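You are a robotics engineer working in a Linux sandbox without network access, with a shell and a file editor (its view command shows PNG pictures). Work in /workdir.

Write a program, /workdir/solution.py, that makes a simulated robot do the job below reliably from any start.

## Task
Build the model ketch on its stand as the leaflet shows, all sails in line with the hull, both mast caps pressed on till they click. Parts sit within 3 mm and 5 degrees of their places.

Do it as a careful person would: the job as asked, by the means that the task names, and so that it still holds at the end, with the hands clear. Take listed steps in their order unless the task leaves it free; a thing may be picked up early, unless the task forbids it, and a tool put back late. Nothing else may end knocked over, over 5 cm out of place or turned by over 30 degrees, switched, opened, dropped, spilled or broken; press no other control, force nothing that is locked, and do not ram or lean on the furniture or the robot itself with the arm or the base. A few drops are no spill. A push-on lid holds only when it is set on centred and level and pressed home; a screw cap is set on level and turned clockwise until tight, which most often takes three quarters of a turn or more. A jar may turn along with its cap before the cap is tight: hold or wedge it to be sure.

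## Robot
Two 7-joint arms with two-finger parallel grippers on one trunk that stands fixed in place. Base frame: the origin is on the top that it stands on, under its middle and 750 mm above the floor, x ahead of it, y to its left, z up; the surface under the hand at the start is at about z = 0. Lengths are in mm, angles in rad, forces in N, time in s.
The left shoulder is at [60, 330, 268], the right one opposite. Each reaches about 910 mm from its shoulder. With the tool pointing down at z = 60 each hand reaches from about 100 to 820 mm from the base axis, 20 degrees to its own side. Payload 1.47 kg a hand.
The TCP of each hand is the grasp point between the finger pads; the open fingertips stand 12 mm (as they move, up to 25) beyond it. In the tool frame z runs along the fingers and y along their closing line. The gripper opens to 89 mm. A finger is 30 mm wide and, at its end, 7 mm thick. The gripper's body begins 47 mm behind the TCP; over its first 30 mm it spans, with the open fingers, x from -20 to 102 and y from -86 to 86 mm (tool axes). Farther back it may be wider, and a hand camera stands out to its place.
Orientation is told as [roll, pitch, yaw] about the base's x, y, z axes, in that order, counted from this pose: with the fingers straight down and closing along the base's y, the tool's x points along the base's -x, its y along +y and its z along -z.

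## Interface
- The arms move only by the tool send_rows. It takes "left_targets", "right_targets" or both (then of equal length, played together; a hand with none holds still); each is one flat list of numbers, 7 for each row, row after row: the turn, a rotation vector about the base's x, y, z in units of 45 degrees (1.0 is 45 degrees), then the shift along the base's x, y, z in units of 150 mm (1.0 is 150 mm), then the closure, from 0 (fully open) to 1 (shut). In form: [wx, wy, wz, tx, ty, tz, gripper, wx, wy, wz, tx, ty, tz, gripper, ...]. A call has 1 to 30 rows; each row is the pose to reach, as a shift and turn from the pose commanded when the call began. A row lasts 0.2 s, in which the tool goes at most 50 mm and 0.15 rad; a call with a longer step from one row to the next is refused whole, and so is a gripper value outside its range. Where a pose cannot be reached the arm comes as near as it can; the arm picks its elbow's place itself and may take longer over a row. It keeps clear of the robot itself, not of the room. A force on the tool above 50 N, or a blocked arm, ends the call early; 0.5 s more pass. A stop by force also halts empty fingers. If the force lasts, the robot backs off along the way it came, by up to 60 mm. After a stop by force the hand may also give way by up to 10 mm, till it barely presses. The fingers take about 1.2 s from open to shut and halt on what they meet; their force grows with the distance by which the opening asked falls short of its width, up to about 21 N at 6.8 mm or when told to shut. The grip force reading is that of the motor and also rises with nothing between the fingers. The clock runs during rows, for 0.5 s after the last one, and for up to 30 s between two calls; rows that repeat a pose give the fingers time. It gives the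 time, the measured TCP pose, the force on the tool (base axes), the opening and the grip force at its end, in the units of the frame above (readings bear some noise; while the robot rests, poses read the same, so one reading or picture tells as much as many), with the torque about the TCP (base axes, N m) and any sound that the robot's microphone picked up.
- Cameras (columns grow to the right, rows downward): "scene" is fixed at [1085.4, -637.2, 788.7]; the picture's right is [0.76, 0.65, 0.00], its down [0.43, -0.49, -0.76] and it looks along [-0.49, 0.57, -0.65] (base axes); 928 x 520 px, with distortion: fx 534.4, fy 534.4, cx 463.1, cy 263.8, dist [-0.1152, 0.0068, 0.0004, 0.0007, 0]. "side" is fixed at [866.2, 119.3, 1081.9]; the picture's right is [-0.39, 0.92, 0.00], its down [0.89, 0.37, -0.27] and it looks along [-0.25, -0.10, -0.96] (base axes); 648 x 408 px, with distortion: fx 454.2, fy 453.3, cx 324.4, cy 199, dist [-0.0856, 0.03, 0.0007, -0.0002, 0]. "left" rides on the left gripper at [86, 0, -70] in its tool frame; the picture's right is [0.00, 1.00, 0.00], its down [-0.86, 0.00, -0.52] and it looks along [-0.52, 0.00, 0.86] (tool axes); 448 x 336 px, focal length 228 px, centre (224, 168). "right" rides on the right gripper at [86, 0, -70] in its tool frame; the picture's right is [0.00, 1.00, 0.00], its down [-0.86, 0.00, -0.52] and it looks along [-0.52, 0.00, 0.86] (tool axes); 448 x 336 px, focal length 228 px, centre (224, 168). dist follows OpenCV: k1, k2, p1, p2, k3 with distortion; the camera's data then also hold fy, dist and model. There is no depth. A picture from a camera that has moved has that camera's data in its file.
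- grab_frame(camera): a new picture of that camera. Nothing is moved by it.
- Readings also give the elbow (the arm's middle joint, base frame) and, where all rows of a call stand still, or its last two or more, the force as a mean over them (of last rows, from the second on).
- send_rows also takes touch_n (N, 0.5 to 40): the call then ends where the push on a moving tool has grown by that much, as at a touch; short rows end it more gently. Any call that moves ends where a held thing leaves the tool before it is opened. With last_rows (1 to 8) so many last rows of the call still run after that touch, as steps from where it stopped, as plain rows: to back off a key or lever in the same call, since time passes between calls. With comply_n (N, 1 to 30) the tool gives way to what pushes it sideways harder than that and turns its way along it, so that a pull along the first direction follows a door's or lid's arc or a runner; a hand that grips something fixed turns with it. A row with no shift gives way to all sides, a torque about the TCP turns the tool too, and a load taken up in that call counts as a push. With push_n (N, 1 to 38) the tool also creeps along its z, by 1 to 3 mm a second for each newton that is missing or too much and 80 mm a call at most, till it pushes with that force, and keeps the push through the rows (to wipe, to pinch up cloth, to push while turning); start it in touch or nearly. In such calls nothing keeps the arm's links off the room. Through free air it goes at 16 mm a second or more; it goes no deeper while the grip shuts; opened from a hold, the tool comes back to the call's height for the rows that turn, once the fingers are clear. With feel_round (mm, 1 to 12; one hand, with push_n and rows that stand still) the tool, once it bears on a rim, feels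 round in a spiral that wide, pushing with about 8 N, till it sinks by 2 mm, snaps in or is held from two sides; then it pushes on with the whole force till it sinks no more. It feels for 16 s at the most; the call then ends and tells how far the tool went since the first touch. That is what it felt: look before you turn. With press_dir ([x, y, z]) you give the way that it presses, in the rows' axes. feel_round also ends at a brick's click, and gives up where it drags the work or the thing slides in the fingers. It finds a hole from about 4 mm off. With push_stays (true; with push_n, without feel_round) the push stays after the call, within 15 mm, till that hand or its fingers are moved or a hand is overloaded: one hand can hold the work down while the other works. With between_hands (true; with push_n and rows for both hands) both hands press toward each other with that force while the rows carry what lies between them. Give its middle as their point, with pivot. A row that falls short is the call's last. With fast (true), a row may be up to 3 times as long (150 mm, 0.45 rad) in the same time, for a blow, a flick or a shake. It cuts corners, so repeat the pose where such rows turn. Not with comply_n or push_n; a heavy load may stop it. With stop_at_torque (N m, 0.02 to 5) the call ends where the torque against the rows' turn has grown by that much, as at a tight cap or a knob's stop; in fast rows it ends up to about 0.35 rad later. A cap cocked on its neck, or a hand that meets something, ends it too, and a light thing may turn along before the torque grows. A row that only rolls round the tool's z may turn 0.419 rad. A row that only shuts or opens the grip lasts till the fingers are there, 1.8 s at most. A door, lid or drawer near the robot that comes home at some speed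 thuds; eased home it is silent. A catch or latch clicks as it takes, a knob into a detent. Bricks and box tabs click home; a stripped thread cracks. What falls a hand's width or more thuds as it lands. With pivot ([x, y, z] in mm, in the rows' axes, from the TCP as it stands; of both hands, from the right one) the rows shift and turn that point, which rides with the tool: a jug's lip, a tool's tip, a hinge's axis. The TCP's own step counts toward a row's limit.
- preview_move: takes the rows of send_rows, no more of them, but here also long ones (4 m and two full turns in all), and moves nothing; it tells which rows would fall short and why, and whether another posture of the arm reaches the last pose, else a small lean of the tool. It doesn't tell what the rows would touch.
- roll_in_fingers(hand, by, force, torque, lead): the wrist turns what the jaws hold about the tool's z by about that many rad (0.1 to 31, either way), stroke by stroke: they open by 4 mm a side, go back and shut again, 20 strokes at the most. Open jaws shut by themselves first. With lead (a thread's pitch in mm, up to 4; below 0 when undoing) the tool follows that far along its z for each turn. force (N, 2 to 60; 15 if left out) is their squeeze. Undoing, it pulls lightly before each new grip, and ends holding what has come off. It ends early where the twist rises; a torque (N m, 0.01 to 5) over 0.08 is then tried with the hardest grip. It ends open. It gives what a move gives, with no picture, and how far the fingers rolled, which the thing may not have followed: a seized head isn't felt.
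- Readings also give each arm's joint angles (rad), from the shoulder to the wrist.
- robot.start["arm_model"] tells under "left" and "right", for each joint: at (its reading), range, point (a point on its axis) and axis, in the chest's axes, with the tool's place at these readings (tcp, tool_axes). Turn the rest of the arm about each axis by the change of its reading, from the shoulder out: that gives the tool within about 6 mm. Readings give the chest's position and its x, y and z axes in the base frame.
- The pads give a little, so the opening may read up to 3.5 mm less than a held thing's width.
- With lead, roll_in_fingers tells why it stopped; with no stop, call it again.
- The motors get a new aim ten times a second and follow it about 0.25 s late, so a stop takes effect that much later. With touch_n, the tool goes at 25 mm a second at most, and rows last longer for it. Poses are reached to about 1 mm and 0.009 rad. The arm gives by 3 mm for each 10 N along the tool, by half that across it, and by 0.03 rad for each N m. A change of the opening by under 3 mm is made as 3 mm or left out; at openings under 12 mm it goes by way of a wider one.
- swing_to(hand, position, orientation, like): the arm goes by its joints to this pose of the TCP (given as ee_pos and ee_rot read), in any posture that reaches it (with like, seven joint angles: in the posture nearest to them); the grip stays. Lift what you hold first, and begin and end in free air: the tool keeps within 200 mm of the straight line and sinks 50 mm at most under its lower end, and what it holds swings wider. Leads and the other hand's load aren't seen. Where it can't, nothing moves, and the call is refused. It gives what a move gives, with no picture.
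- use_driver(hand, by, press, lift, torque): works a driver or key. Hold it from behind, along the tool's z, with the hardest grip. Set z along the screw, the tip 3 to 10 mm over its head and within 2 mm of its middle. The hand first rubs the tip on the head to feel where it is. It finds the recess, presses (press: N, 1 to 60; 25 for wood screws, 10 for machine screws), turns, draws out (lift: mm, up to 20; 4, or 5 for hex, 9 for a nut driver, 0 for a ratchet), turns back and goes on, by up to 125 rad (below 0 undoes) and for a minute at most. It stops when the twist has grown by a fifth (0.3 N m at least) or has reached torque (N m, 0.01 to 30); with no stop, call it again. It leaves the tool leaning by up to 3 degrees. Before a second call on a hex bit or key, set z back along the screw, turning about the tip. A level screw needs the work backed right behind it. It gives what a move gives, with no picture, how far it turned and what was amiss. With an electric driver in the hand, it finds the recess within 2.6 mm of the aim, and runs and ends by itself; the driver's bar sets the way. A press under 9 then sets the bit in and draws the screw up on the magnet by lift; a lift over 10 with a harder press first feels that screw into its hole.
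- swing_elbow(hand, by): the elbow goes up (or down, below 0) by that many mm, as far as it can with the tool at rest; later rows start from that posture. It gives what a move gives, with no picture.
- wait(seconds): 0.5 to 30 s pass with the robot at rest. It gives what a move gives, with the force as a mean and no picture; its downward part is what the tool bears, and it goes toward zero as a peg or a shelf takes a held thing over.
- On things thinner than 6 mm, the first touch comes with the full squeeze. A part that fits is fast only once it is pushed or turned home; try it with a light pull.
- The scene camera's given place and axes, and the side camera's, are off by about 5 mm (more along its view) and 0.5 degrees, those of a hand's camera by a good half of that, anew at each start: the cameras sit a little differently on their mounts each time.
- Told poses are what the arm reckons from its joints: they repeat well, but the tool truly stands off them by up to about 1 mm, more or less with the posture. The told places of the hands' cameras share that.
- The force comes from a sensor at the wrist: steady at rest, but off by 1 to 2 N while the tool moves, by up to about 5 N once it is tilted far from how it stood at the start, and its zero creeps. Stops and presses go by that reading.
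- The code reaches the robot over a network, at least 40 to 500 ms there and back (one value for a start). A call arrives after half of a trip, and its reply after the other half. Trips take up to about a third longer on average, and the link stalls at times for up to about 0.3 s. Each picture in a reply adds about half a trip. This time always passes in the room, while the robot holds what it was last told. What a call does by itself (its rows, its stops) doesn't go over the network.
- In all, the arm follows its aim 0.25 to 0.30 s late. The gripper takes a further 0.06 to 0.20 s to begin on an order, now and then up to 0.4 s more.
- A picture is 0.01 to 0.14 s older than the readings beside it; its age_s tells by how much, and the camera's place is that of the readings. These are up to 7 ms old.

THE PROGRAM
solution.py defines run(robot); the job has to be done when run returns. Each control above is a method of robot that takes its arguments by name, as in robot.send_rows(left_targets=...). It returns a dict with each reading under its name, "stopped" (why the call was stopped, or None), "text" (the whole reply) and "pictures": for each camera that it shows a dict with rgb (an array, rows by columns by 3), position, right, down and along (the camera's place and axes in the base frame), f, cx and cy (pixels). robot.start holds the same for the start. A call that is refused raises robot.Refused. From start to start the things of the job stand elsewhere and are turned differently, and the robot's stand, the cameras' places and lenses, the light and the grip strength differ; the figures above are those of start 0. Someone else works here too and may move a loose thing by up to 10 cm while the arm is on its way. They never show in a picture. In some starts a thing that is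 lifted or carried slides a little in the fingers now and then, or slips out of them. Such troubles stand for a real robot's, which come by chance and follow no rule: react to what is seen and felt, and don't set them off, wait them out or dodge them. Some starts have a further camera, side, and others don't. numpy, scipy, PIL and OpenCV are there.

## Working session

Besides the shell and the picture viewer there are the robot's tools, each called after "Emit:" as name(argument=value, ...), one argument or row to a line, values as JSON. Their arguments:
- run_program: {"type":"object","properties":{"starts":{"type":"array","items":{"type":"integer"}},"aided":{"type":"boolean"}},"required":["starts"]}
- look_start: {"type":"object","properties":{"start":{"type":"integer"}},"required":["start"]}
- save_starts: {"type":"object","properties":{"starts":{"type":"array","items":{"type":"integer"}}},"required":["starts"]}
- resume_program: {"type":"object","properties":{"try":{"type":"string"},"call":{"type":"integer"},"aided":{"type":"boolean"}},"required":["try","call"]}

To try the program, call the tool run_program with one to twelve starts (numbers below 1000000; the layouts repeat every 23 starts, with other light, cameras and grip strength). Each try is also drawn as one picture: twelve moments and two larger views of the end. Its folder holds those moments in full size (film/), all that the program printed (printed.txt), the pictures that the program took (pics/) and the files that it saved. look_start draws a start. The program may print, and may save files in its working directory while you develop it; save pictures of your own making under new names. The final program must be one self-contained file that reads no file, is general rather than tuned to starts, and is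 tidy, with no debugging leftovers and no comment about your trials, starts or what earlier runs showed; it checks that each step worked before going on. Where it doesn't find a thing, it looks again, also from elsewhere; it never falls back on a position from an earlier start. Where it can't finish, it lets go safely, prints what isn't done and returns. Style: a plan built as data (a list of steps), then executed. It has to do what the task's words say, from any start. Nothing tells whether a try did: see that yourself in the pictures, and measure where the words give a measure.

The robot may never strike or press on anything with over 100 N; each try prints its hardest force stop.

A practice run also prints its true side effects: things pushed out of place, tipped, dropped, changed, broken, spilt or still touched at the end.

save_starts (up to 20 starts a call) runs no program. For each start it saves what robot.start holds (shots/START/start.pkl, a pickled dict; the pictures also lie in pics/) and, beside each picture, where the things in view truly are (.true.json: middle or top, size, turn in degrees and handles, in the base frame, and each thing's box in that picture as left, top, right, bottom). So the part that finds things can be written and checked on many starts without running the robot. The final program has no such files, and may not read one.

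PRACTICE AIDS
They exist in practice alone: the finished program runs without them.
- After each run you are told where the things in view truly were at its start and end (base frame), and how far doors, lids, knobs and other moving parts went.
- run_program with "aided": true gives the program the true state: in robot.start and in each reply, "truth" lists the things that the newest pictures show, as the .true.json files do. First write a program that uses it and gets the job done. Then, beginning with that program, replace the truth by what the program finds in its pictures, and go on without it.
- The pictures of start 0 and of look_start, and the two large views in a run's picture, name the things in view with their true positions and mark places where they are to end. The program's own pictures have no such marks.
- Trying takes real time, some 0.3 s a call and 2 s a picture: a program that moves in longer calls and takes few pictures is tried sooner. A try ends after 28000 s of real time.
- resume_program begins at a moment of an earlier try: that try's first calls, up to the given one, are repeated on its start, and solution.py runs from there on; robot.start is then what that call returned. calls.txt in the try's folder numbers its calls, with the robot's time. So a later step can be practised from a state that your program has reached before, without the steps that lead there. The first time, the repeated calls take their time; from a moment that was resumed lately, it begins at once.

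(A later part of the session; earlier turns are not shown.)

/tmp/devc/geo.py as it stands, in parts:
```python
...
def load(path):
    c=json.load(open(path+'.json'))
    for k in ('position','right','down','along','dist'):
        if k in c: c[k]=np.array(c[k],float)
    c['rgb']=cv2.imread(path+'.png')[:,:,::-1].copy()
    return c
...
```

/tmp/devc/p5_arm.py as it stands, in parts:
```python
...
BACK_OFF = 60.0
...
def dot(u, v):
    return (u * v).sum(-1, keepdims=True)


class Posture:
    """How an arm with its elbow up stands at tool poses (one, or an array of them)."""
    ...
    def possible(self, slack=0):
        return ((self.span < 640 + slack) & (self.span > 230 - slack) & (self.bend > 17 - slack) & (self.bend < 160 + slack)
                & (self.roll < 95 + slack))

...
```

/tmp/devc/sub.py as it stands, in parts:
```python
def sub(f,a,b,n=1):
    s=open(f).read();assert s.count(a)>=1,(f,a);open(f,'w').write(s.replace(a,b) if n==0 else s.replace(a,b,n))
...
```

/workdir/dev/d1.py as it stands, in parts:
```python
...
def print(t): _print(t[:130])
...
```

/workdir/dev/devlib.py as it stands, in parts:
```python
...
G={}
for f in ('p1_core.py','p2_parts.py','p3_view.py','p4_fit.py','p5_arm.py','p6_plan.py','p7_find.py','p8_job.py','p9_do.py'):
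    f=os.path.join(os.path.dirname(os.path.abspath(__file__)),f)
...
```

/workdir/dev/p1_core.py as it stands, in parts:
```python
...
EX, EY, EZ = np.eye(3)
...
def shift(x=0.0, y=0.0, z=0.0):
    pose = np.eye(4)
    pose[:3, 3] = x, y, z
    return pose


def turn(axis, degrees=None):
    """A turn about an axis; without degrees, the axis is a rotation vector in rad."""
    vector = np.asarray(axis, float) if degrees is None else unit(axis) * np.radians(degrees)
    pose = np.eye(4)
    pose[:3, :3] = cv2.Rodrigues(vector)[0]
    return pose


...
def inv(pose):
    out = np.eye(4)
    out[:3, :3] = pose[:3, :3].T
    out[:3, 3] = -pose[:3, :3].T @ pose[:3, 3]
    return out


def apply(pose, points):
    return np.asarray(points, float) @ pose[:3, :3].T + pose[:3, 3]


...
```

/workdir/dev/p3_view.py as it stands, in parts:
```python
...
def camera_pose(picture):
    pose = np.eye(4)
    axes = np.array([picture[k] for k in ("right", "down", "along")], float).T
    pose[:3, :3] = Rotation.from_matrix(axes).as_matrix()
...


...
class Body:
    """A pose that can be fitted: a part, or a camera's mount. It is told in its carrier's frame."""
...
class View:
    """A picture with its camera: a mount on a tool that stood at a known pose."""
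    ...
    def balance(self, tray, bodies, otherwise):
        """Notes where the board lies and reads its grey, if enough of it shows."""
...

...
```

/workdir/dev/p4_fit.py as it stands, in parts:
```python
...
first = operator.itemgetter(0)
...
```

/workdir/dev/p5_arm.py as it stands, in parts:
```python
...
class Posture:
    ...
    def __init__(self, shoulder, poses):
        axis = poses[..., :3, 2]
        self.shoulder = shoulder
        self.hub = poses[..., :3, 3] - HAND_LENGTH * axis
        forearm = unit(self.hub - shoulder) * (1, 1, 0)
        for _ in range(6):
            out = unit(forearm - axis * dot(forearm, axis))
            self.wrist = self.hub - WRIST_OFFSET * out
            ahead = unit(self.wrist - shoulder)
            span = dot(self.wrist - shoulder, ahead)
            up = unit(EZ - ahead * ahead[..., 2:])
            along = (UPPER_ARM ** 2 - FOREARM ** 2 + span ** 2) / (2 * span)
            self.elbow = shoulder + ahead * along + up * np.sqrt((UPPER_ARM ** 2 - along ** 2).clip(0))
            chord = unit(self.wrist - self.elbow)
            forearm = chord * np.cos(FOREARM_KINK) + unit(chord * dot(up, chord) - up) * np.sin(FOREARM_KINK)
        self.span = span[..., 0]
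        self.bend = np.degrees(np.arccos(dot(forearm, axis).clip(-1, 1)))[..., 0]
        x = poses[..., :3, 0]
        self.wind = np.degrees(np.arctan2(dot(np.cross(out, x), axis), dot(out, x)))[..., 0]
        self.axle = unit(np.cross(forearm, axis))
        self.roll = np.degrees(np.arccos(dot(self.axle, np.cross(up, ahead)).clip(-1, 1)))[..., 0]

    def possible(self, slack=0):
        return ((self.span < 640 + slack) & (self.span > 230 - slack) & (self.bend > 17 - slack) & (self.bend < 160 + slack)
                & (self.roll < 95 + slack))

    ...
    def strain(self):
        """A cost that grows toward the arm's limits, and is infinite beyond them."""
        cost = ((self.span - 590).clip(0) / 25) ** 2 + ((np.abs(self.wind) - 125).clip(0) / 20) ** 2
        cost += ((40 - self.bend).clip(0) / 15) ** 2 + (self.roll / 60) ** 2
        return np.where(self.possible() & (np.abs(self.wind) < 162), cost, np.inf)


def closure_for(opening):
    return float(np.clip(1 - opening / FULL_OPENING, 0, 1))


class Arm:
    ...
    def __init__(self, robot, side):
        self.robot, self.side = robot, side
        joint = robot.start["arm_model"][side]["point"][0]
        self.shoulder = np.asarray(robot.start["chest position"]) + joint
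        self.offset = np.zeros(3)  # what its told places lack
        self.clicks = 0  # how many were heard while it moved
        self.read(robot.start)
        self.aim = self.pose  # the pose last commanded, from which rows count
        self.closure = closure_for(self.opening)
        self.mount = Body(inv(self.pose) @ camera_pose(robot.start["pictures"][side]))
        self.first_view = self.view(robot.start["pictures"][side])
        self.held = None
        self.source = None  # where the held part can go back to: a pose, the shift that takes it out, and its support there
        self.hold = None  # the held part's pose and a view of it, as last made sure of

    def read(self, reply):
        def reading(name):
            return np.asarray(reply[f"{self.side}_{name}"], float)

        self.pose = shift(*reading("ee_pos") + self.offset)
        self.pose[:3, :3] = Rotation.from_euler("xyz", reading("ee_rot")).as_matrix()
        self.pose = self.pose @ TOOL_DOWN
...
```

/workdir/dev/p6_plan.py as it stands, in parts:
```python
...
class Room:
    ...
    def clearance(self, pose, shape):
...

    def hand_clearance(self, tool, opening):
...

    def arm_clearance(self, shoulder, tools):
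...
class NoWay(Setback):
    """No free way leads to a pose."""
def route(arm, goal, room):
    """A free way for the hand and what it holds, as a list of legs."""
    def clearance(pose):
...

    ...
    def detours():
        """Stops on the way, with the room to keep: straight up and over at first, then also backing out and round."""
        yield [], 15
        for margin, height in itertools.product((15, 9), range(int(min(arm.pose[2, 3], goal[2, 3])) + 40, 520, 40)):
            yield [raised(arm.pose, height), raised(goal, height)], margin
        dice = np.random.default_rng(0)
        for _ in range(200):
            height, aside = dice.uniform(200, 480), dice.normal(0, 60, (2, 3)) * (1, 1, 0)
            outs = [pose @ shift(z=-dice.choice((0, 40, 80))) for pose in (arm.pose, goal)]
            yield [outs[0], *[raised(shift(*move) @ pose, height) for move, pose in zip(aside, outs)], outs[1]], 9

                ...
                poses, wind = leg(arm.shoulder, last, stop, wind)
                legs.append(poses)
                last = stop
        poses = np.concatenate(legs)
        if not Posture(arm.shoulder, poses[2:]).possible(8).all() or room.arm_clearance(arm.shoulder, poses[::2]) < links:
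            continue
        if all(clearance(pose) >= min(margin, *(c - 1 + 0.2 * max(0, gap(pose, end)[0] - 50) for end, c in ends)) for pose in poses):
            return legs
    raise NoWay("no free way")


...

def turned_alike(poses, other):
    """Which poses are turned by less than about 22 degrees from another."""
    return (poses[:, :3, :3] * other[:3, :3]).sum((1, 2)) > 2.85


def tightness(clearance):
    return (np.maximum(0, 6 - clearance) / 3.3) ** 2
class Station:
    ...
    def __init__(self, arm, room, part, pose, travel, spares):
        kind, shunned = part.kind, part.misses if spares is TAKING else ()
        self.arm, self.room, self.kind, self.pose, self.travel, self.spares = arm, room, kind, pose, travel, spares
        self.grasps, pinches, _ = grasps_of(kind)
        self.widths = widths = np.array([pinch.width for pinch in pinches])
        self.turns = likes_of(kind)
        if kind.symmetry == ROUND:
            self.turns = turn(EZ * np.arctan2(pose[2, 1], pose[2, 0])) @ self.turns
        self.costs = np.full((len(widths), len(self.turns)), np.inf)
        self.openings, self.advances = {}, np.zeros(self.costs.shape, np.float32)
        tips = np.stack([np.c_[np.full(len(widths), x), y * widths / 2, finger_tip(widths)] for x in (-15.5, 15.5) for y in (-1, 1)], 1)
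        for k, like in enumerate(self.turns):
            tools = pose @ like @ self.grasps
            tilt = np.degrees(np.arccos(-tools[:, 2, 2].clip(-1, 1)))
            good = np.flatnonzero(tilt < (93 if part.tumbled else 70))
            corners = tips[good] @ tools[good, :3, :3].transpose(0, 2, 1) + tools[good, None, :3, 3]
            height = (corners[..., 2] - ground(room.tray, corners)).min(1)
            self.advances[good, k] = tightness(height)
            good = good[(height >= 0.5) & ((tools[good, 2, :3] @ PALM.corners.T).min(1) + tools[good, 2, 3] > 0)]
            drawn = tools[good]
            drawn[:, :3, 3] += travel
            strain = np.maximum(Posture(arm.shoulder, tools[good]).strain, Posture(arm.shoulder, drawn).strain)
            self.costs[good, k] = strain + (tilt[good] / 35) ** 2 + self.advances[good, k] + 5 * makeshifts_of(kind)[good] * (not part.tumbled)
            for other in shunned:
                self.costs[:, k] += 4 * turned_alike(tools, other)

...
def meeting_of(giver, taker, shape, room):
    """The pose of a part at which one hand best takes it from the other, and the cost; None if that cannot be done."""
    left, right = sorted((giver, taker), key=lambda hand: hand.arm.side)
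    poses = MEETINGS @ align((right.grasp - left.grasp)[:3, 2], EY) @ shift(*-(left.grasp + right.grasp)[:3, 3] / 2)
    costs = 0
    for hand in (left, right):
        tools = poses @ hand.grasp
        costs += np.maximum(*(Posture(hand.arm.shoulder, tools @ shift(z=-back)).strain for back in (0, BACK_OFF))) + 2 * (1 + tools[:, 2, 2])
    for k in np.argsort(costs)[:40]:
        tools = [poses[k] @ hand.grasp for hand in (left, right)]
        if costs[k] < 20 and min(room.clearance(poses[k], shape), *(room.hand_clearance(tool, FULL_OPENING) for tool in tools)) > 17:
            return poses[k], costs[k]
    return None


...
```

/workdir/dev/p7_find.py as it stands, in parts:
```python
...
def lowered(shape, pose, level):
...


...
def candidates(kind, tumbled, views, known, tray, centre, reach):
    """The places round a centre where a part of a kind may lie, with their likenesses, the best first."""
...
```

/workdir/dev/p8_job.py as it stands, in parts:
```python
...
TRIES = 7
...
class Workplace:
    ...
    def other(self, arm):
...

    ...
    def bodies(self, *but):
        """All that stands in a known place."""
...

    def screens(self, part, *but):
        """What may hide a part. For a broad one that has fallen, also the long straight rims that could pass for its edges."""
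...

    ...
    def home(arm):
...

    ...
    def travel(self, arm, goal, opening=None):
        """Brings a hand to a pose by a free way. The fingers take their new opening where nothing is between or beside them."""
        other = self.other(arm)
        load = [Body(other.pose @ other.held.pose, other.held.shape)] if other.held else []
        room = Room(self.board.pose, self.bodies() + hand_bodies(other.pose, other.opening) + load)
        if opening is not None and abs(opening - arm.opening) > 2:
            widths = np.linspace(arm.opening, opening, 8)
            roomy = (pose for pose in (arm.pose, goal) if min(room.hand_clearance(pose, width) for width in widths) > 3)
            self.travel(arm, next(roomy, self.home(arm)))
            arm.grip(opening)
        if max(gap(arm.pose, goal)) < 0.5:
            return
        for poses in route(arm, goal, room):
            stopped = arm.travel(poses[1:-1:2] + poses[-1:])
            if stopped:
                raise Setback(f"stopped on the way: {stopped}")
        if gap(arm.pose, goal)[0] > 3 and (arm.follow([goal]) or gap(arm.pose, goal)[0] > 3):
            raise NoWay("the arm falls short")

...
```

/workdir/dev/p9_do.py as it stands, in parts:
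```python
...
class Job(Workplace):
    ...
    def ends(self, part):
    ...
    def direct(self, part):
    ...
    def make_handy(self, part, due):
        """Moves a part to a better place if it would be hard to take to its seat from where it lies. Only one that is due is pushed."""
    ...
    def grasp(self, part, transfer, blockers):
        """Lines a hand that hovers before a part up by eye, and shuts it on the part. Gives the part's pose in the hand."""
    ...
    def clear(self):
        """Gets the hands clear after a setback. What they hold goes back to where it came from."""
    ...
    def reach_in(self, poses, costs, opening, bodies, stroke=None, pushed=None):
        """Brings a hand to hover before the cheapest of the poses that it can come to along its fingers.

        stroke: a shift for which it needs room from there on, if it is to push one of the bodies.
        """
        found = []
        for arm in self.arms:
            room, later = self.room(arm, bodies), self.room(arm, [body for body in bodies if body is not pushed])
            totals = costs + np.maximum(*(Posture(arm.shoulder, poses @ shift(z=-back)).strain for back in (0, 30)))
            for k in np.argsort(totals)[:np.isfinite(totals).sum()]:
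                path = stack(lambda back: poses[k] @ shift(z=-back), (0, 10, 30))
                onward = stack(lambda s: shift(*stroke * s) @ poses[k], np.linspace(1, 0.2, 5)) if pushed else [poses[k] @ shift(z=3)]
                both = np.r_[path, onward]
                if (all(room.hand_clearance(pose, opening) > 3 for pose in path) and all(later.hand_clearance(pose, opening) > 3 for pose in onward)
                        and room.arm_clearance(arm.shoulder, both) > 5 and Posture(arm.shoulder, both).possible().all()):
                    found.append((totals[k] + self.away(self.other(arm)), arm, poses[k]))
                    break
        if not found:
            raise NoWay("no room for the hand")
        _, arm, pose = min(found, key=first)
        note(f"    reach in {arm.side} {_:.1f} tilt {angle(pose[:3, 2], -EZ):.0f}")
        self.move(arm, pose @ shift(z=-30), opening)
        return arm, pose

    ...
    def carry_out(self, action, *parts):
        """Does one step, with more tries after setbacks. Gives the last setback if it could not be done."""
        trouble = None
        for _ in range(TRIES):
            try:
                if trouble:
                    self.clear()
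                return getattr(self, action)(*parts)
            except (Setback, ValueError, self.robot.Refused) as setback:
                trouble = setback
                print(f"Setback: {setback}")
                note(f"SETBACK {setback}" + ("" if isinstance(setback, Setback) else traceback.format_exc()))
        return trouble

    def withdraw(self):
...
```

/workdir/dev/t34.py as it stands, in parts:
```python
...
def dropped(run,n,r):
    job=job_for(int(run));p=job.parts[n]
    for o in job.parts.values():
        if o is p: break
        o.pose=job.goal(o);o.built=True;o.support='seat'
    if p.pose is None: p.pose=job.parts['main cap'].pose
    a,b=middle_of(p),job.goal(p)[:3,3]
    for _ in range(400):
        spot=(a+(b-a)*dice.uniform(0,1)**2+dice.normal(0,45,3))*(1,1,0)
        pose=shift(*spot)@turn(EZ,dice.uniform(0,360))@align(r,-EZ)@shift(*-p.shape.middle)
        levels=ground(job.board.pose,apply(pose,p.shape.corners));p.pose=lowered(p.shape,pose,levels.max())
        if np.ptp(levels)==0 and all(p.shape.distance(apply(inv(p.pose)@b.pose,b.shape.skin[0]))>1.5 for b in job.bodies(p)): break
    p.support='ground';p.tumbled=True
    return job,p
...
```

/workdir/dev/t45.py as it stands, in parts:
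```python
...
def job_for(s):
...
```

```bash
cd /workdir; python - <<'E'
import json,glob,os
fs=sorted(glob.glob('runs/043_start127/pics/*.json'),key=lambda f:int(os.path.basename(f).split('_')[0]))
for i,f in enumerate(fs):
    n=int(os.path.basename(f).split('_')[0])
    if 60<=i<=150:
        d=json.load(open(f)); print(i,os.path.basename(f)[:-5], [round(x) for x in d['position']], [round(x,2) for x in d['along']])
E
cat dev/sheet.py
```

```text
60 366_right [570, 56, 318] [-0.26, -0.45, -0.85]
61 370_right [540, -235, 248] [-0.24, 0.14, -0.96]
62 375_right [436, -318, 202] [0.36, 0.63, -0.69]
63 378_right [445, -336, 314] [0.0, 0.28, -0.96]
64 381_right [536, -246, 314] [-0.0, 0.28, -0.96]
65 384_right [366, -207, 314] [-0.13, 0.24, -0.96]
66 387_right [385, -378, 325] [-0.0, 0.02, -1.0]
67 390_right [506, -378, 324] [-0.0, 0.02, -1.0]
68 394_right [501, -311, 235] [0.0, 0.28, -0.96]
69 398_right [666, -252, 175] [-0.72, 0.0, -0.69]
70 401_right [620, -251, 212] [-0.52, 0.0, -0.85]
71 406_right [444, -349, 212] [0.26, 0.45, -0.86]
72 409_right [500, -311, 235] [0.0, 0.28, -0.96]
73 414_right [665, -251, 176] [-0.72, -0.0, -0.69]
74 417_right [619, -252, 212] [-0.52, 0.0, -0.86]
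75 422_right [444, -349, 212] [0.26, 0.45, -0.85]
76 425_right [499, -258, 248] [-0.0, 0.28, -0.96]
77 430_right [625, -211, 202] [-0.72, 0.0, -0.7]
78 433_right [555, -281, 313] [-0.28, -0.0, -0.96]
79 436_right [456, -240, 313] [-0.24, -0.14, -0.96]
80 439_right [465, -402, 313] [-0.28, 0.0, -0.96]
81 442_right [618, -251, 212] [-0.52, 0.0, -0.86]
82 448_right [444, -349, 212] [0.26, 0.45, -0.85]
83 451_right [501, -311, 236] [-0.0, 0.28, -0.96]
84 455_right [665, -251, 176] [-0.72, -0.0, -0.69]
85 459_right [618, -251, 213] [-0.52, 0.0, -0.86]
86 464_right [443, -349, 212] [0.26, 0.45, -0.85]
87 468_right [529, -89, 295] [-0.0, 0.28, -0.96]
88 472_right [528, -187, 303] [0.0, 0.02, -1.0]
89 475_right [496, 7, 295] [-0.14, 0.24, -0.96]
90 484_right [440, -196, 164] [0.33, -0.46, -0.82]
91 490_right [442, -199, 101] [0.33, -0.47, -0.82]
92 493_right [442, -199, 102] [0.33, -0.47, -0.82]
93 496_right [442, -199, 121] [0.33, -0.47, -0.82]
94 501_right [638, -231, 154] [-0.45, -0.26, -0.86]
95 517_right [688, -245, 313] [-0.24, -0.14, -0.96]
96 520_right [509, -275, 314] [-0.24, -0.14, -0.96]
97 523_right [688, -395, 314] [-0.24, -0.14, -0.96]
98 527_right [632, -209, 168] [-0.26, -0.45, -0.86]
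99 532_right [630, -363, 167] [-0.26, 0.45, -0.85]
100 535_right [628, -364, 167] [-0.26, 0.45, -0.85]
101 540_right [632, -209, 168] [-0.26, -0.45, -0.86]
102 542_right [632, -209, 168] [-0.26, -0.45, -0.86]
103 547_right [629, -363, 168] [-0.26, 0.45, -0.86]
104 549_right [629, -363, 168] [-0.26, 0.45, -0.86]
105 555_right [632, -209, 168] [-0.26, -0.45, -0.86]
106 559_right [641, -229, 164] [-0.49, -0.29, -0.82]
107 564_right [637, -231, 101] [-0.49, -0.29, -0.82]
108 567_right [639, -231, 102] [-0.5, -0.29, -0.82]
109 570_right [638, -232, 120] [-0.5, -0.29, -0.82]
110 576_right [337, -27, 527] [0.37, 0.31, -0.87]
111 583_left [225, 70, 525] [0.88, -0.28, -0.39]
112 587_left [256, 42, 483] [0.88, -0.29, -0.39]
113 590_left [256, 41, 483] [0.88, -0.29, -0.39]
114 594_left [256, 42, 483] [0.88, -0.29, -0.39]
115 600_left [472, -299, 256] [-0.0, 0.42, -0.91]
116 603_left [500, -297, 251] [-0.0, 0.41, -0.91]
117 607_left [500, -297, 229] [-0.0, 0.41, -0.91]
118 621_left [499, -284, 271] [-0.01, 0.42, -0.91]
119 631_right [626, -213, 202] [-0.72, 0.0, -0.69]
120 640_left [601, 211, 189] [-0.0, 0.28, -0.96]
121 647_left [643, 337, 172] [-0.26, -0.45, -0.86]
122 653_left [601, 146, 151] [-0.01, 0.72, -0.69]
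123 657_left [600, 160, 92] [-0.01, 0.72, -0.69]
124 661_left [600, 160, 92] [-0.01, 0.72, -0.69]
125 664_left [600, 160, 112] [-0.01, 0.72, -0.69]
126 669_left [525, 39, 192] [0.0, 0.72, -0.69]
127 672_left [499, 39, 182] [0.0, 0.73, -0.69]
128 676_left [499, 39, 159] [0.0, 0.73, -0.69]
129 692_left [500, -14, 216] [0.0, 0.73, -0.69]
130 700_left [541, 127, 257] [-0.24, -0.14, -0.96]
131 704_left [623, -24, 200] [-0.28, 0.0, -0.96]
132 714_left [536, -48, 158] [0.24, 0.14, -0.96]
133 720_left [675, -42, 161] [-0.62, 0.1, -0.78]
134 724_left [667, -41, 101] [-0.62, 0.1, -0.78]
135 727_left [667, -41, 101] [-0.62, 0.1, -0.78]
136 730_left [666, -42, 121] [-0.62, 0.1, -0.78]
137 736_left [545, -2, 207] [-0.1, -0.62, -0.78]
138 739_left [514, 3, 198] [-0.1, -0.62, -0.78]
139 743_left [515, 3, 188] [-0.1, -0.62, -0.78]
140 758_left [516, 12, 233] [-0.1, -0.62, -0.78]
141 764_left [535, -113, 235] [-0.24, 0.14, -0.96]
142 769_left [646, -120, 143] [-0.52, 0.0, -0.86]
143 780_right [536, -101, 165] [0.24, -0.13, -0.96]
144 789_right [655, -137, 172] [-0.51, 0.09, -0.86]
145 793_right [655, -137, 111] [-0.51, 0.09, -0.86]
146 796_right [656, -137, 110] [-0.51, 0.09, -0.85]
147 799_right [656, -136, 131] [-0.51, 0.09, -0.85]
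148 806_right [537, 99, 213] [-0.0, -0.54, -0.84]
149 811_right [502, 97, 204] [-0.0, -0.53, -0.85]
150 815_right [502, 98, 196] [-0.01, -0.53, -0.85]
import sys,glob,re,cv2,numpy as np
run,a,b=sys.argv[1],int(sys.argv[2]),int(sys.argv[3]);w=int(sys.argv[4]) if len(sys.argv)>4 else 300;cols=int(sys.argv[5]) if len(sys.argv)>5 else 5;step=int(sys.argv[6]) if len(sys.argv)>6 else 1
fs=sorted((int(re.search(r'/(\d+)_',f.split('pics')[1]).group(1)),f) for f in glob.glob('/workdir/runs/%s/pics/*.png'%run))
fs=[f for f in fs if a<=f[0]<=b][::step];ims=[]
for n,f in fs:
    im=cv2.resize(cv2.imread(f),(w,w*3//4),interpolation=cv2.INTER_AREA if w<448 else cv2.INTER_CUBIC);cv2.putText(im,'%d%s'%(n,f.split('_')[-1][0]),(3,14),0,.5,(0,255,255),2);ims.append(im)
while len(ims)%cols: ims.append(ims[0]*0)
cv2.imwrite('/workdir/v/a.png',np.vstack([np.hstack(ims[i:i+cols]) for i in range(0,len(ims),cols)]));print([n for n,_ in fs])
```

```bash
cd /workdir/dev; python sheet.py 043_start127 345 560 224 8
```

```text
[347, 350, 353, 360, 366, 370, 375, 378, 381, 384, 387, 390, 394, 398, 401, 406, 409, 414, 417, 422, 425, 430, 433, 436, 439, 442, 448, 451, 455, 459, 464, 468, 472, 475, 484, 490, 493, 496, 501, 517, 520, 523, 527, 532, 535, 540, 542, 547, 549, 555, 559]
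```

View /workdir/v/a.png

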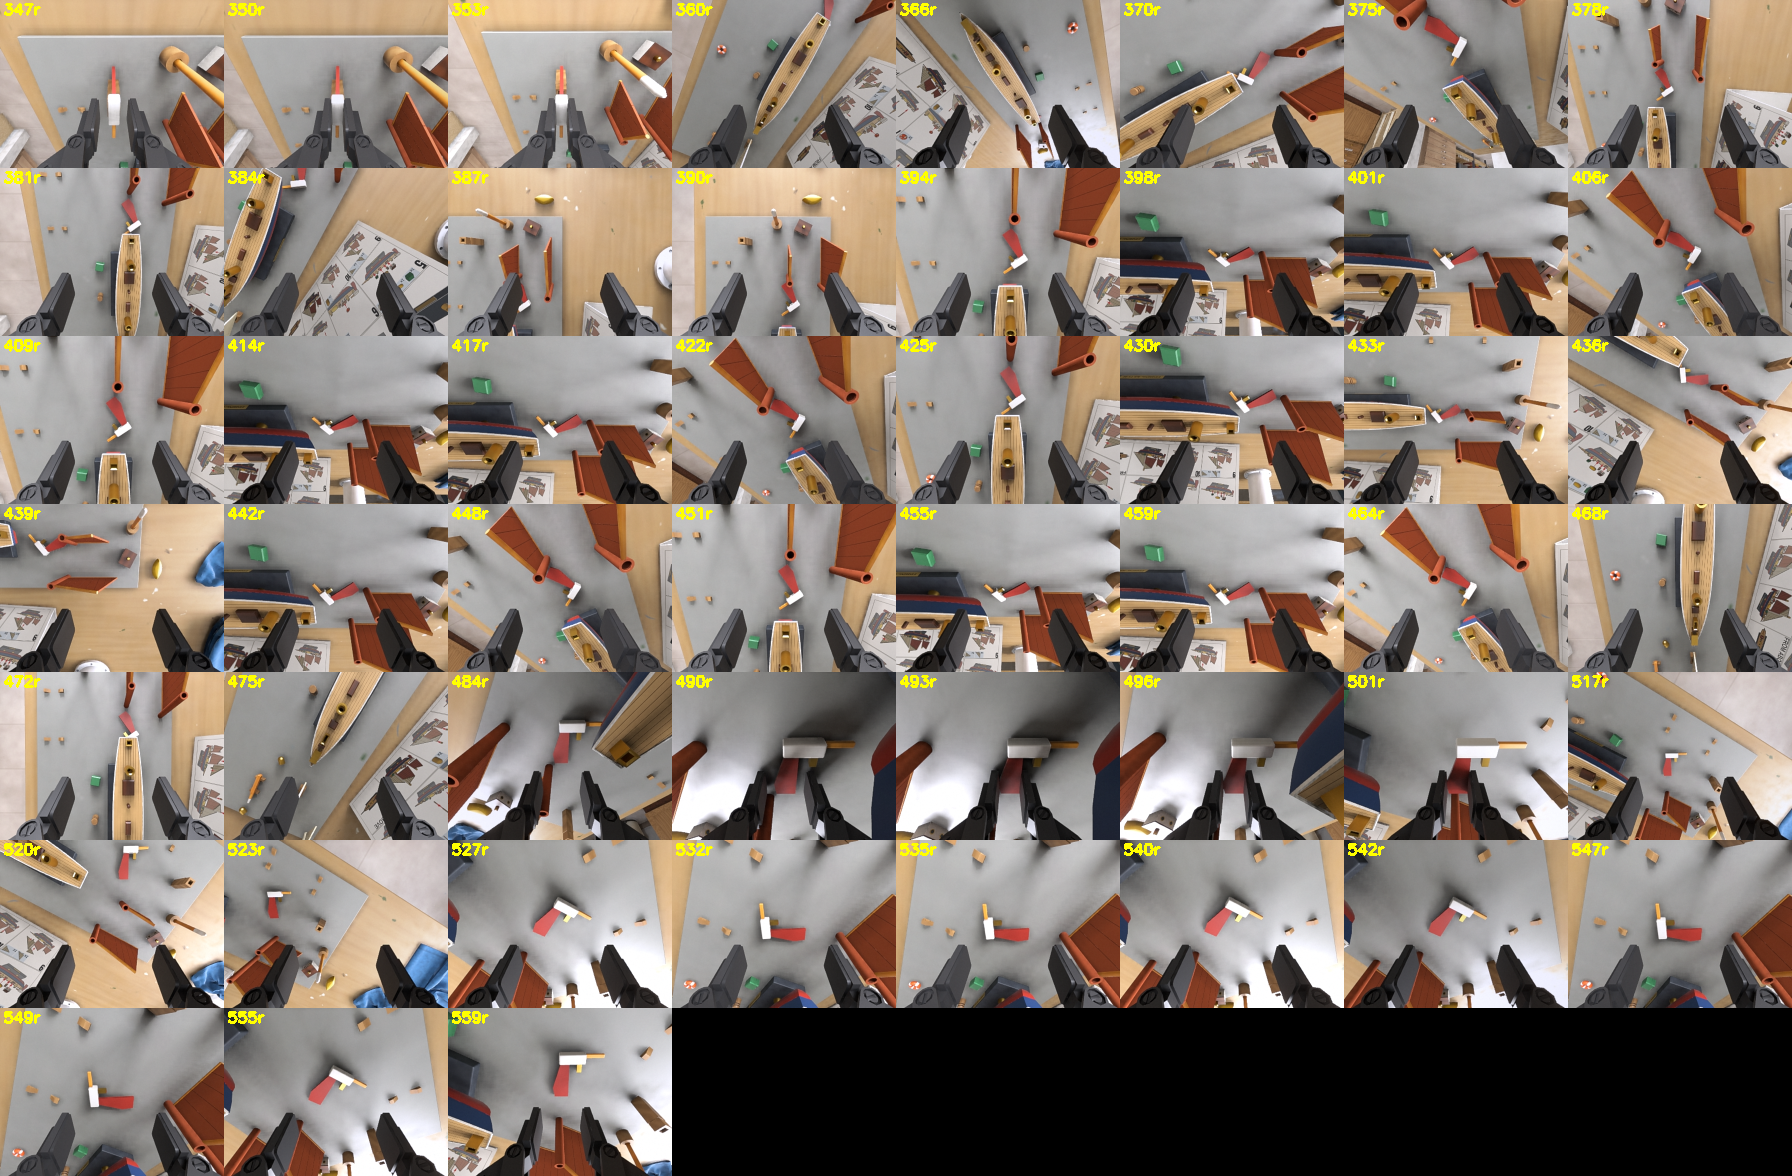

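```bash
cd /workdir; python - <<'E'
import json,glob,os
fs=sorted(glob.glob('runs/043_start127/pics/*.json'),key=lambda f:int(os.path.basename(f).split('_')[0]))
print(len(fs))
L=[]
for i,f in enumerate(fs):
    if i>150:
        d=json.load(open(f)); L.append('%s(%d,%d,%d)'%(os.path.basename(f)[:-5].replace('_right','r').replace('_left','l'),*[round(x) for x in d['position']]))
print(' '.join(L))
E
```

```text
304
827r(502,99,244) 833r(568,-29,226) 839r(429,-600,149) 844r(502,-479,149) 848r(517,-517,160) 852r(516,-518,99) 856r(516,-517,99) 859r(517,-517,119) 866r(465,-138,214) 869r(499,-139,204) 873r(499,-138,194) 885r(499,-138,244) 891r(572,-14,235) 897r(528,-480,165) 904r(481,-401,181) 912r(511,-464,180) 916r(517,-467,120) 919r(517,-466,120) 922r(518,-467,140) 929r(458,-188,228) 934r(500,-190,217) 938r(498,-190,208) 950r(499,-180,257) 956r(543,-57,241) 961r(708,-9,158) 966r(596,12,120) 974r(770,-21,168) 979r(770,-22,106) 982r(770,-22,107) 985r(770,-22,126) 991r(518,-221,233) 994r(548,-199,225) 998r(547,-200,216) 1011r(548,-200,263) 1017r(502,-86,255) 1023r(527,-445,259) 1027r(441,-296,241) 1036r(463,-506,251) 1040r(464,-507,191) 1043r(464,-507,191) 1046r(464,-507,234) 1052r(540,-80,329) 1055r(515,-74,318) 1059r(514,-73,295) 1074r(515,-73,324) 1079r(501,-206,329) 1083l(527,396,315) 1088l(451,211,256) 1097l(521,434,325) 1101l(521,433,265) 1104l(521,433,265) 1107l(521,432,309) 1115l(411,-33,403) 1118l(423,-56,393) 1122l(422,-56,370) 1138l(423,-57,399) 1142l(525,28,391) 1148r(497,-296,252) 1152r(634,-350,202) 1159r(495,-400,218) 1163r(496,-399,158) 1166r(496,-400,158) 1169r(495,-400,258) 1172r(468,-247,391) 1175r(500,-246,382) 1179r(500,-246,359) 1199r(499,-247,317) 1204r(639,-201,301) 1209r(468,-347,284) 1214r(409,-499,227) 1226l(411,-303,255) 1230l(410,-326,199) 1233l(410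,-326,199) 1236l(410,-326,313) 1240l(471,-53,508) 1243l(500,-53,498) 1247l(500,-53,475) 1273l(499,-30,353) 1277l(446,-170,357) 1284l(436,265,213) 1288l(521,372,165) 1294l(410,256,203) 1298l(410,258,143) 1301l(410,258,143) 1304l(410,258,226) 1308l(469,-110,450) 1311l(500,-108,441) 1315l(499,-109,417) 1332l(499,-109,396) 1337l(370,-58,359) 1343l(462,182,294) 1348l(586,292,272) 1354l(490,317,224) 1358l(490,315,164) 1361l(490,315,164) 1364l(490,315,200) 1369l(522,141,297) 1372l(499,140,289) 1376l(498,140,266) 1391l(500,140,303) 1399l(597,15,347) 1404r(482,-128,348) 1412r(537,-229,333) 1421l(549,116,156) 1429l(632,190,141) 1434l(657,45,112) 1438l(638,68,60) 1441l(638,68,60) 1444l(638,68,80) 1451l(453,-190,348) 1454l(457,-159,339) 1458l(457,-159,330) 1472l(405,-154,344) 1482r(535,-146,349) 1516r(518,-55,424) 1521r(500,56,409) 1529l(631,317,156) 1539l(608,426,141) 1546l(718,266,111) 1551l(695,283,57) 1554l(695,283,58) 1557l(695,283,77) 1563l(504,27,427) 1566l(526,4,417) 1570l(525,4,409) 1584l(562,41,424) 1588l(480,-54,419) 1620r(640,-293,240) 1624r(419,-351,239) 1633r(616,102,288) 1642r(385,106,289) 1650r(628,-96,314) 1658r(322,-93,274) 1661r(318,13,274) 1669r(658,-82,274) 1672r(639,-54,328) 1677r(461,-54,251) 1684r(648,-129,248) 1689r(503,-129,373) 1694r(626,-129,327) 1702r(322,-126,287) 1708r(472,123,375) 1718r(556,-27,352) 1723r(524,-246,352) 1727r(621,-132,300) 1732r(544,-34,413) 1736r(565,-171,366) 1739r(553,-172,363) 1746r(530,-28,385) 1760r(575,-210,328) 1768r(530,-28,384) 1774r(636,-62,319) 1781r(336,36,276)
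```

```bash
cd /workdir; python - <<'E'
import glob,os
L=[l.split() for l in open('runs/043_start127/calls.txt')]
pics=sorted(int(os.path.basename(f).split('_')[0]) for f in glob.glob('runs/043_start127/pics/*.json') if not os.path.basename(f).startswith('000'))
k=0;last=0;out=[]
for n,t,_,name in L:
    t=float(t)
    if name=='grab_frame': k+=1
    if t-last>9: out.append('c%s p%d +%.0f'%(n,pics[min(k,len(pics))-1],t-last))
    last=t
print('; '.join(out))
E
```

```text
c46 p56 +15; c94 p116 +32; c139 p153 +19; c326 p366 +15; c349 p390 +25; c371 p414 +10; c395 p439 +17; c429 p475 +16; c449 p496 +32; c475 p523 +14; c498 p547 +10; c1711 p1781 +13
```

```bash
cd /workdir; sed -n 440,475p runs/043_start127/calls.txt | tr '\n' ';'; grep -n "def free_places" -A32 dev/p7_find.py
```

```text
440 806.2 s send_rows;441 807.5 s send_rows;442 807.8 s grab_frame;443 809.6 s send_rows;444 810.7 s send_rows;445 811.0 s grab_frame;446 812.3 s send_rows;447 813.5 s send_rows;448 813.8 s grab_frame;449 846.2 s send_rows;450 848.2 s send_rows;451 849.4 s send_rows;452 849.7 s grab_frame;453 851.0 s send_rows;454 853.1 s send_rows;455 854.3 s send_rows;456 855.3 s send_rows;457 856.3 s send_rows;458 857.3 s send_rows;459 858.3 s send_rows;460 859.2 s send_rows;461 860.2 s send_rows;462 861.2 s send_rows;463 862.6 s send_rows;464 864.2 s send_rows;465 866.0 s send_rows;466 867.8 s send_rows;467 868.9 s send_rows;468 869.1 s grab_frame;469 872.1 s send_rows;470 873.3 s send_rows;471 873.5 s grab_frame;472 876.5 s send_rows;473 878.4 s send_rows;474 878.6 s grab_frame;475 892.6 s send_rows;343:def free_places(part, rest, tray, bodies, shoulders):
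344-    """Poses in which a part could be set down on one of its sides, on the board or before it; roomy and near ones first."""
345-    kind, shape, ranked, dice, room = part.kind, part.shape, [], np.random.default_rng(), Room(tray, bodies)
346-    things = cKDTree(room.points[:, :2])
347-    spots = apply(tray, grid((470, 286, 0), 26) + (15, 96, 0))
348-    spots = spots[(spots[:, 0] > 280) & ((np.abs(apply(inv(tray), spots)[:, :2]) > (280, 0)).all(1) | (ground(tray, spots) > 1))]
349-    spots[:, 2] = ground(tray, spots)
350-    distances = np.linalg.norm((spots[:, None] - shoulders)[..., :2], axis=2)
351-    reach = (np.abs(distances.min(1) - 430) / 80) ** 2 + np.linalg.norm(spots - middle_of(part), axis=1) / 250
352-    reach += ((140 - cKDTree(room.tall[:, :2]).query(spots[:, :2])[0]).clip(0) / 50) ** 2 * (not kind.large)
353-    for pose in postures(kind, np.zeros(3), [rest], 30):
354-        pose = lowered(shape, turn(EZ, heading(tray)) @ pose, 0)
355-        shadow = np.unique(np.round(apply(pose, shape.skin[0])[:, :2] / 10), axis=0) * 10
356-        gaps = things.query(spots[:, None, :2] + shadow, distance_upper_bound=50)[0].min(1)
357-        costs = np.where(gaps > 16, reach + ((50 - gaps).clip(0) / 15) ** 2, np.inf)
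358-        for _ in range(5):
359-            k = costs.argmin()
360-            ranked.append((costs[k] + dice.uniform(0, 2) * part.tumbled, shift(*spots[k]) @ pose))
361-            costs[np.linalg.norm(spots - spots[k], axis=1) < 120] = np.inf
362-    return [pose for cost, pose in sorted(ranked, key=first)[:36] if cost < np.inf]
363-
364-
365-def slides(part, tray, bodies, shoulders):
366-    """Shifts by which a part could be pushed along the ground, those to roomy places first."""
367-    points = Room(tray, bodies).points
368-    skin, ranked, dice = apply(part.pose, part.shape.skin[0]), [], np.random.default_rng()
369-    things = cKDTree(points[points[:, 2] > skin[:, 2].min() + 2, :2])
370-    walls = cKDTree(points[points[:, 2] > skin[:, 2].min() + 2])
371-    for way in unit(circle(0, 0, 0, 1, 16)):
372-        least = min(3, walls.query(skin)[0].min()) - 0.5
373-        for distance in range(3, 130, 3):
374-            moved = skin + way * distance
375-            middle = moved.mean(0)
```

```bash
cd /workdir/dev; cat > t74.py <<'E'
from t45 import *
from PIL import Image
job=job_for(12);D='../runs/043_start127/pics/'
def pic(n):
    d=json.load(open(D+'%d_right.json'%n));d['rgb']=np.array(Image.open(D+'%d_right.png'%n).convert('RGB'));return d
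def view(n):
    d=pic(n);v=View(d,Body(camera_pose(d)));v.balance(job.board.pose,job.bodies(),job.greys['right']);return v
for n in ('red hull','blue hull'):
    p=job.parts[n];p.pose=job.goal(p);p.built=True;p.support='seat'
for n in ('cabin','dinghy'): job.parts[n].support=None
r=job.parts['rudder'];r.tumbled=True;r.support='ground'
vs=[view(n) for n in (394,401,406,484)]
off=candidates(r.kind,True,vs,job.screens(r),job.board.pose,shift(500,-270,11),(60,60))
print([(round(s,2),apply(p,r.shape.middle).round()) for s,p in off]);r.pose=off[0][1]
arm=job.arms[1];t0=camera_pose(pic(493))@inv(arm.mount.pose);t1=camera_pose(pic(496))@inv(arm.mount.pose)
r.pose=inv(t0)@r.pose;r.support=None;arm.held=r;arm.opening=17;arm.pose=arm.aim=t1;arm.wind=float(Posture(arm.shoulder,t1).wind)
P=Posture(arm.shoulder,t1);print(t1.round(2),P.span,P.bend,P.roll,P.wind)
room=job.room(arm)
for z in (0,10,20,40,60,90,120,160,200):
    p=shift(z=z)@t1;q=t1@shift(z=-z)
    print(z,*['%.1f %.1f %.1f %s |'%(room.clearance(p@r.pose,r.shape),room.hand_clearance(p,17),room.arm_clearance(arm.shoulder,p[None]),Posture(arm.shoulder,p).possible(8)) for p in (p,q)])
goal=camera_pose(pic(501))@inv(arm.mount.pose)
for g in (job.home(arm),goal):
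    t=time.time()
    try: print(len(route(arm,g,room)))
    except NoWay: print('noway')
    print(time.time()-t)
E
python t74.py
```

```text
[(np.float64(0.3), array([ 502., -249.,   21.])), (np.float64(0.24), array([ 502., -249.,   21.])), (np.float64(0.24), array([ 502., -249.,   21.])), (np.float64(0.24), array([ 502., -249.,   21.])), (np.float64(0.24), array([ 502., -249.,   21.])), (np.float64(-0.04), array([ 489., -294.,   15.])), (np.float64(-0.25), array([ 490., -222.,   16.]))]
[[  -0.57    0.82    0.04  493.75]
 [   0.82    0.57   -0.05 -273.31]
 [  -0.06    0.     -1.     55.44]
 [   0.      0.      0.      1.  ]] 355.5749941776157 30.90383378609705 6.232764146032278 -111.28622039245433
0 6.6 6.4 20.0 True | 6.6 6.4 20.0 True |
10 3.7 6.6 20.0 True | 3.3 7.2 20.0 True |
20 0.1 6.4 20.0 True | -0.8 7.7 20.0 True |
40 -1.5 6.5 20.0 True | -2.7 8.9 20.0 True |
60 -0.5 6.6 20.0 True | -0.6 10.2 20.0 True |
90 20.0 18.0 20.0 True | 20.0 18.0 20.0 True |
120 20.0 18.0 20.0 True | 20.0 18.0 20.0 True |
160 20.0 18.0 20.0 True | 20.0 18.0 20.0 True |
200 20.0 18.0 20.0 True | 20.0 18.0 20.0 True |
noway
2.7535738945007324
1
0.03502631187438965
```

```bash
cd /workdir/dev; (python t45.py 0 1 2 3 4 5 6 7 8 10 11 > o1.txt 2>&1 &) ; sleep 3; cat > e10.py <<'E'
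from sub import sub,cut
f='p5_arm.py'
sub(f,'''        self.roll = np.degrees(np.arccos(dot(self.axle, np.cross(up, ahead)).clip(-1, 1)))[..., 0]
''','''        self.roll = np.degrees(np.arccos(dot(self.axle, np.cross(up, ahead)).clip(-1, 1)))[..., 0]
        from_trunk, from_other = (np.linalg.norm(self.hub[..., :2] - shoulder[:2] * side, axis=-1) for side in (0, (1, -1)))
        self.berth = np.minimum(from_trunk - 60, from_other - 155)  # the room between the wrist and the rest of the robot
''')
sub(f,'''                & (self.roll < 95 + slack))''','''                & (self.roll < 95 + slack) & (self.berth > -slack))''')
sub(f,'''+ (self.roll / 60) ** 2
''','''+ (self.roll / 60) ** 2 + ((30 - self.berth).clip(0) / 15) ** 2
''')
sub('p6_plan.py','''def turned_alike(poses, other):
    """Which poses are turned by less than about 22 degrees from another."""
    return (poses[:, :3, :3] * other[:3, :3]).sum((1, 2)) > 2.85


''','')
sub(f,'''def closure_for(opening):''','''def turned_alike(poses, other):
    """Which poses are turned by less than about 22 degrees from another."""
    return (poses[:, :3, :3] * other[:3, :3]).sum((1, 2)) > 2.85


def closure_for(opening):''')
sub(f,'''        self.hold = None  # the held part's pose and a view of it, as last made sure of
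''','''        self.hold = None  # the held part's pose and a view of it, as last made sure of
        self.dead_ends = []  # poses that it could not come to during the present step

    def strain(self, poses):
        """What it costs the arm to stand at each of some poses; far more near its dead ends."""
        near = [turned_alike(poses, end) & (np.linalg.norm((poses - end)[:, :3, 3], axis=1) < 100) for end in self.dead_ends]
        return Posture(self.shoulder, poses).strain + 15 * sum(near)
''')
f='p6_plan.py'
sub(f,'''            outs = [pose @ shift(z=-dice.choice((0, 40, 80))) for pose in (arm.pose, goal)]
''','''            outs = [shift(*move * dice.choice((0, 0.5))) @ pose @ shift(z=-dice.choice((0, 40, 80))) for move, pose in zip(aside, (arm.pose, goal))]
''')
sub(f,'for _ in range(200):','for _ in range(400):')
sub(f,'then also backing out and round.','then also backing or stepping out, and round.')
sub(f,'''    raise NoWay("no free way")''','''    arm.dead_ends.append(goal)
    raise NoWay("no free way")''')
sub(f,'np.maximum(Posture(arm.shoulder, tools[good]).strain, Posture(arm.shoulder, drawn).strain)','np.maximum(arm.strain(tools[good]), arm.strain(drawn))')
sub(f,'np.maximum(*(Posture(hand.arm.shoulder, tools @ shift(z=-back)).strain for back in (0, BACK_OFF)))','np.maximum(*(hand.arm.strain(tools @ shift(z=-back)) for back in (0, BACK_OFF)))')
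sub('p8_job.py','''            raise NoWay("the arm falls short")''','''            arm.dead_ends.append(goal)
            raise NoWay("the arm falls short")''')
f='p9_do.py'
sub(f,'np.maximum(*(Posture(arm.shoulder, poses @ shift(z=-back)).strain for back in (0, 30)))','np.maximum(*(arm.strain(poses @ shift(z=-back)) for back in (0, 30)))')
sub(f,'''        trouble = None
        for _ in range(TRIES):
            try:
                if trouble:
                    self.clear()
''','''        trouble = None
        for arm in self.arms:
            arm.dead_ends.clear()
        for _ in range(TRIES):
            try:
                if trouble:
                    self.clear()
''')
sub(f,'''                print(f"Setback: {setback}")
''','''                print(f"Setback: {setback}")
                for part in parts:
                    part.handy = False
''')
E
python e10.py; cat t15.py | head -8; cat devlib.py | head -12; python t74.py | tail -4; python t72.py | cut -c1-150
```

```text
from devlib import *
exec(open("d1.py").read());print=_print
import glob,time
def metas(d):
    if os.path.exists(d+'meta.pkl'): return pickle.load(open(d+'meta.pkl','rb'))
    f=open(d+'meta.pks','rb');L=[]
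    try:
        while 1: L.append(pickle.load(f))
import pickle,sys,os,json
import numpy as np
np.set_printoptions(precision=2,suppress=True,linewidth=170)
from tile import tile
G={}
for f in ('p1_core.py','p2_parts.py','p3_view.py','p4_fit.py','p5_arm.py','p6_plan.py','p7_find.py','p8_job.py','p9_do.py'):
    f=os.path.join(os.path.dirname(os.path.abspath(__file__)),f)
    if os.path.exists(f): exec(compile(open(f).read(),f,'exec'),globals())
def tool_of(e):
    T=np.eye(4);T[:3,:3]=e['R'];T[:3,3]=e['p'];return T@TOOL_DOWN
def load_log(path):
    L=pickle.load(open(path,'rb')); M={};told={}
noway
6.409011125564575
1
0.06697916984558105
[ 550. -115.   11.] ground
None
180 right 15.4 z [ 0.87 -0.   -0.5 ] x [ 0.5  -0.    0.87] hub [109. 183. 180.] wrist [138. 135. 231.] span 473.0 bend 60.0 roll 79.0 wind 141.0 elbow
[[0.5, -0.0, 0.866, 322.2599], [-0.0, -1.0, -0.0, 183.0], [0.866, 0.0, -0.5, 56.6481], [0.0, 0.0, 0.0, 1.0]]
180 right 19.4 z [ 0.87 -0.   -0.5 ] x [ 0.5  -0.    0.87] hub [109. 183. 180.] wrist [138. 135. 231.] span 473.0 bend 60.0 roll 79.0 wind 141.0 elbow
180 right 23.4 z [ 0.87 -0.   -0.5 ] x [ 0.5  -0.    0.87] hub [109. 183. 180.] wrist [138. 135. 231.] span 473.0 bend 60.0 roll 79.0 wind 141.0 elbow
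180 right 27.4 z [ 0.87 -0.   -0.5 ] x [ 0.5  -0.    0.87] hub [109. 183. 180.] wrist [138. 135. 231.] span 473.0 bend 60.0 roll 79.0 wind 141.0 elbow
180 right 31.4 z [ 0.87 -0.   -0.5 ] x [ 0.5  -0.    0.87] hub [109. 183. 180.] wrist [138. 135. 231.] span 473.0 bend 60.0 roll 79.0 wind 141.0 elbow
180 right 35.4 z [ 0.87 -0.   -0.5 ] x [ 0.5  -0.    0.87] hub [109. 183. 180.] wrist [138. 135. 231.] span 473.0 bend 60.0 roll 79.0 wind 141.0 elbow
180 right 39.4 z [ 0.87 -0.   -0.5 ] x [ 0.5  -0.    0.87] hub [109. 183. 180.] wrist [138. 135. 231.] span 473.0 bend 60.0 roll 79.0 wind 141.0 elbow
None
[-67.41 -67.41   0.  ] [ 67.41  67.41 170.  ]
```

```bash
cd /workdir/dev; cat >> t74.py <<'E'
for a in range(0,360,30):
    row=[]
    for d in (10,20,30,45,60,80):
        p=shift(d*np.cos(np.radians(a)),d*np.sin(np.radians(a)))@t1
        c=lambda p:min(room.clearance(p@r.pose,r.shape),room.hand_clearance(p,17))
        row.append('%.0f/%.0f'%(c(p),min(c(shift(z=z)@p) for z in range(0,200,10))))
    print(a,*row)
E
python t74.py | tail -12; cat > t72.py <<'E'
from t45 import *
for yaw in (160,170,180):
    job=job_for(18)
    for p in job.parts.values():
        if p.name!='main cap': p.pose=job.goal(p);p.built=True;p.support='seat'
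    cap=job.parts['main cap']
    pose=shift(385,183,8)@turn(EZ,yaw)@turn(EY,90)@shift(*-cap.shape.middle)
    cap.pose=lowered(cap.shape,pose,0.)
    t=job.direct(cap)
    if t: t.arm.dead_ends.append(cap.pose@t.first@t.grasp@shift(z=-BACK_OFF))
    row.clear();job.make_handy(cap,True);t2=job.direct(cap)
    print(yaw,t and t.cost,row,t2 and (t2.arm.side,t2.cost),cap.handy)
E
python t72.py; cat o1.txt
```

```text
0 1/-2 -4/-4 -9/-9 -6/-6 3/3 4/4
30 6/-4 5/-4 5/-5 0/-5 -3/-3 -3/-3
60 6/-4 2/-5 -3/-5 -5/-5 -6/-6 -15/-15
90 2/-5 -6/-6 -13/-13 -15/-15 -15/-15 -15/-15
120 0/-5 -6/-6 -11/-11 -17/-17 -15/-15 -14/-14
150 1/-3 -3/-3 -5/-5 -8/-8 -6/-6 2/2
180 4/-2 -0/-1 -6/-6 -15/-15 -17/-18 -7/-7
210 6/-1 1/-1 -2/-2 -11/-11 -17/-18 -12/-12
240 1/-1 -2/-2 -3/-3 -11/-11 -16/-16 -11/-11
270 -1/-1 -3/-3 -2/-2 -3/-3 -7/-7 -5/-5
300 -3/-3 -11/-11 -13/-13 -16/-16 -18/-18 -14/-14
330 -2/-2 -10/-10 -17/-17 -14/-14 -7/-7 4/4
160 None ['main >[480 186]'] ('right', np.float64(14.84215451462081)) True
170 None ['main >[480 186]'] ('right', np.float64(14.84215451462081)) True
180 15.383518421816124 ['main >[480 186]'] ('right', np.float64(14.84215451462081)) True
0 dingh>[430 132] cabin>[ 352 -518] main >[ 430 -518] [dinghy 14] [main cap 15] 129s
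1 dingh>[ 402 -518] [main cap 15] 74s
```

```bash
cd /workdir/dev; cat o1.txt; grep -n "def detours" -A12 p6_plan.py; cmp ../solution.py ../dev_bak8/solution.py && echo "solution.py is the validated build"; pgrep -af t45.py
```

```text
0 dingh>[430 132] cabin>[ 352 -518] main >[ 430 -518] [dinghy 14] [main cap 15] 129s
1 dingh>[ 402 -518] [main cap 15] 74s
2 dingh>[ 326 -618] cabin>[ 404 -618] 107s
3 main >[376 136] [main cap 14] 58s
4 [main cap 14] 38s
5 red h>[ 450 -516] blue >[450 342] cask>[ 372 -568] lifeb>[ 372 -490] main >[372 238] [bowsprit 14] [main cap 15] 79s
100:    def detours():
101-        """Stops on the way, with the room to keep: straight up and over at first, then also backing or stepping out, and round."""
102-        yield [], 15
103-        for margin, height in itertools.product((15, 9), range(int(min(arm.pose[2, 3], goal[2, 3])) + 40, 520, 40)):
104-            yield [raised(arm.pose, height), raised(goal, height)], margin
105-        dice = np.random.default_rng(0)
106-        for _ in range(400):
107-            height, aside = dice.uniform(200, 480), dice.normal(0, 60, (2, 3)) * (1, 1, 0)
108-            outs = [shift(*move * dice.choice((0, 0.5))) @ pose @ shift(z=-dice.choice((0, 40, 80))) for move, pose in zip(aside, (arm.pose, goal))]
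109-            yield [outs[0], *[raised(shift(*move) @ pose, height) for move, pose in zip(aside, outs)], outs[1]], 9
110-
111-    ends = [(arm.pose, clearance(arm.pose)), (goal, max(1, clearance(goal)))]
112-    links = min(5, room.arm_clearance(arm.shoulder, np.array([arm.pose, goal]))) - 1
solution.py is the validated build
```

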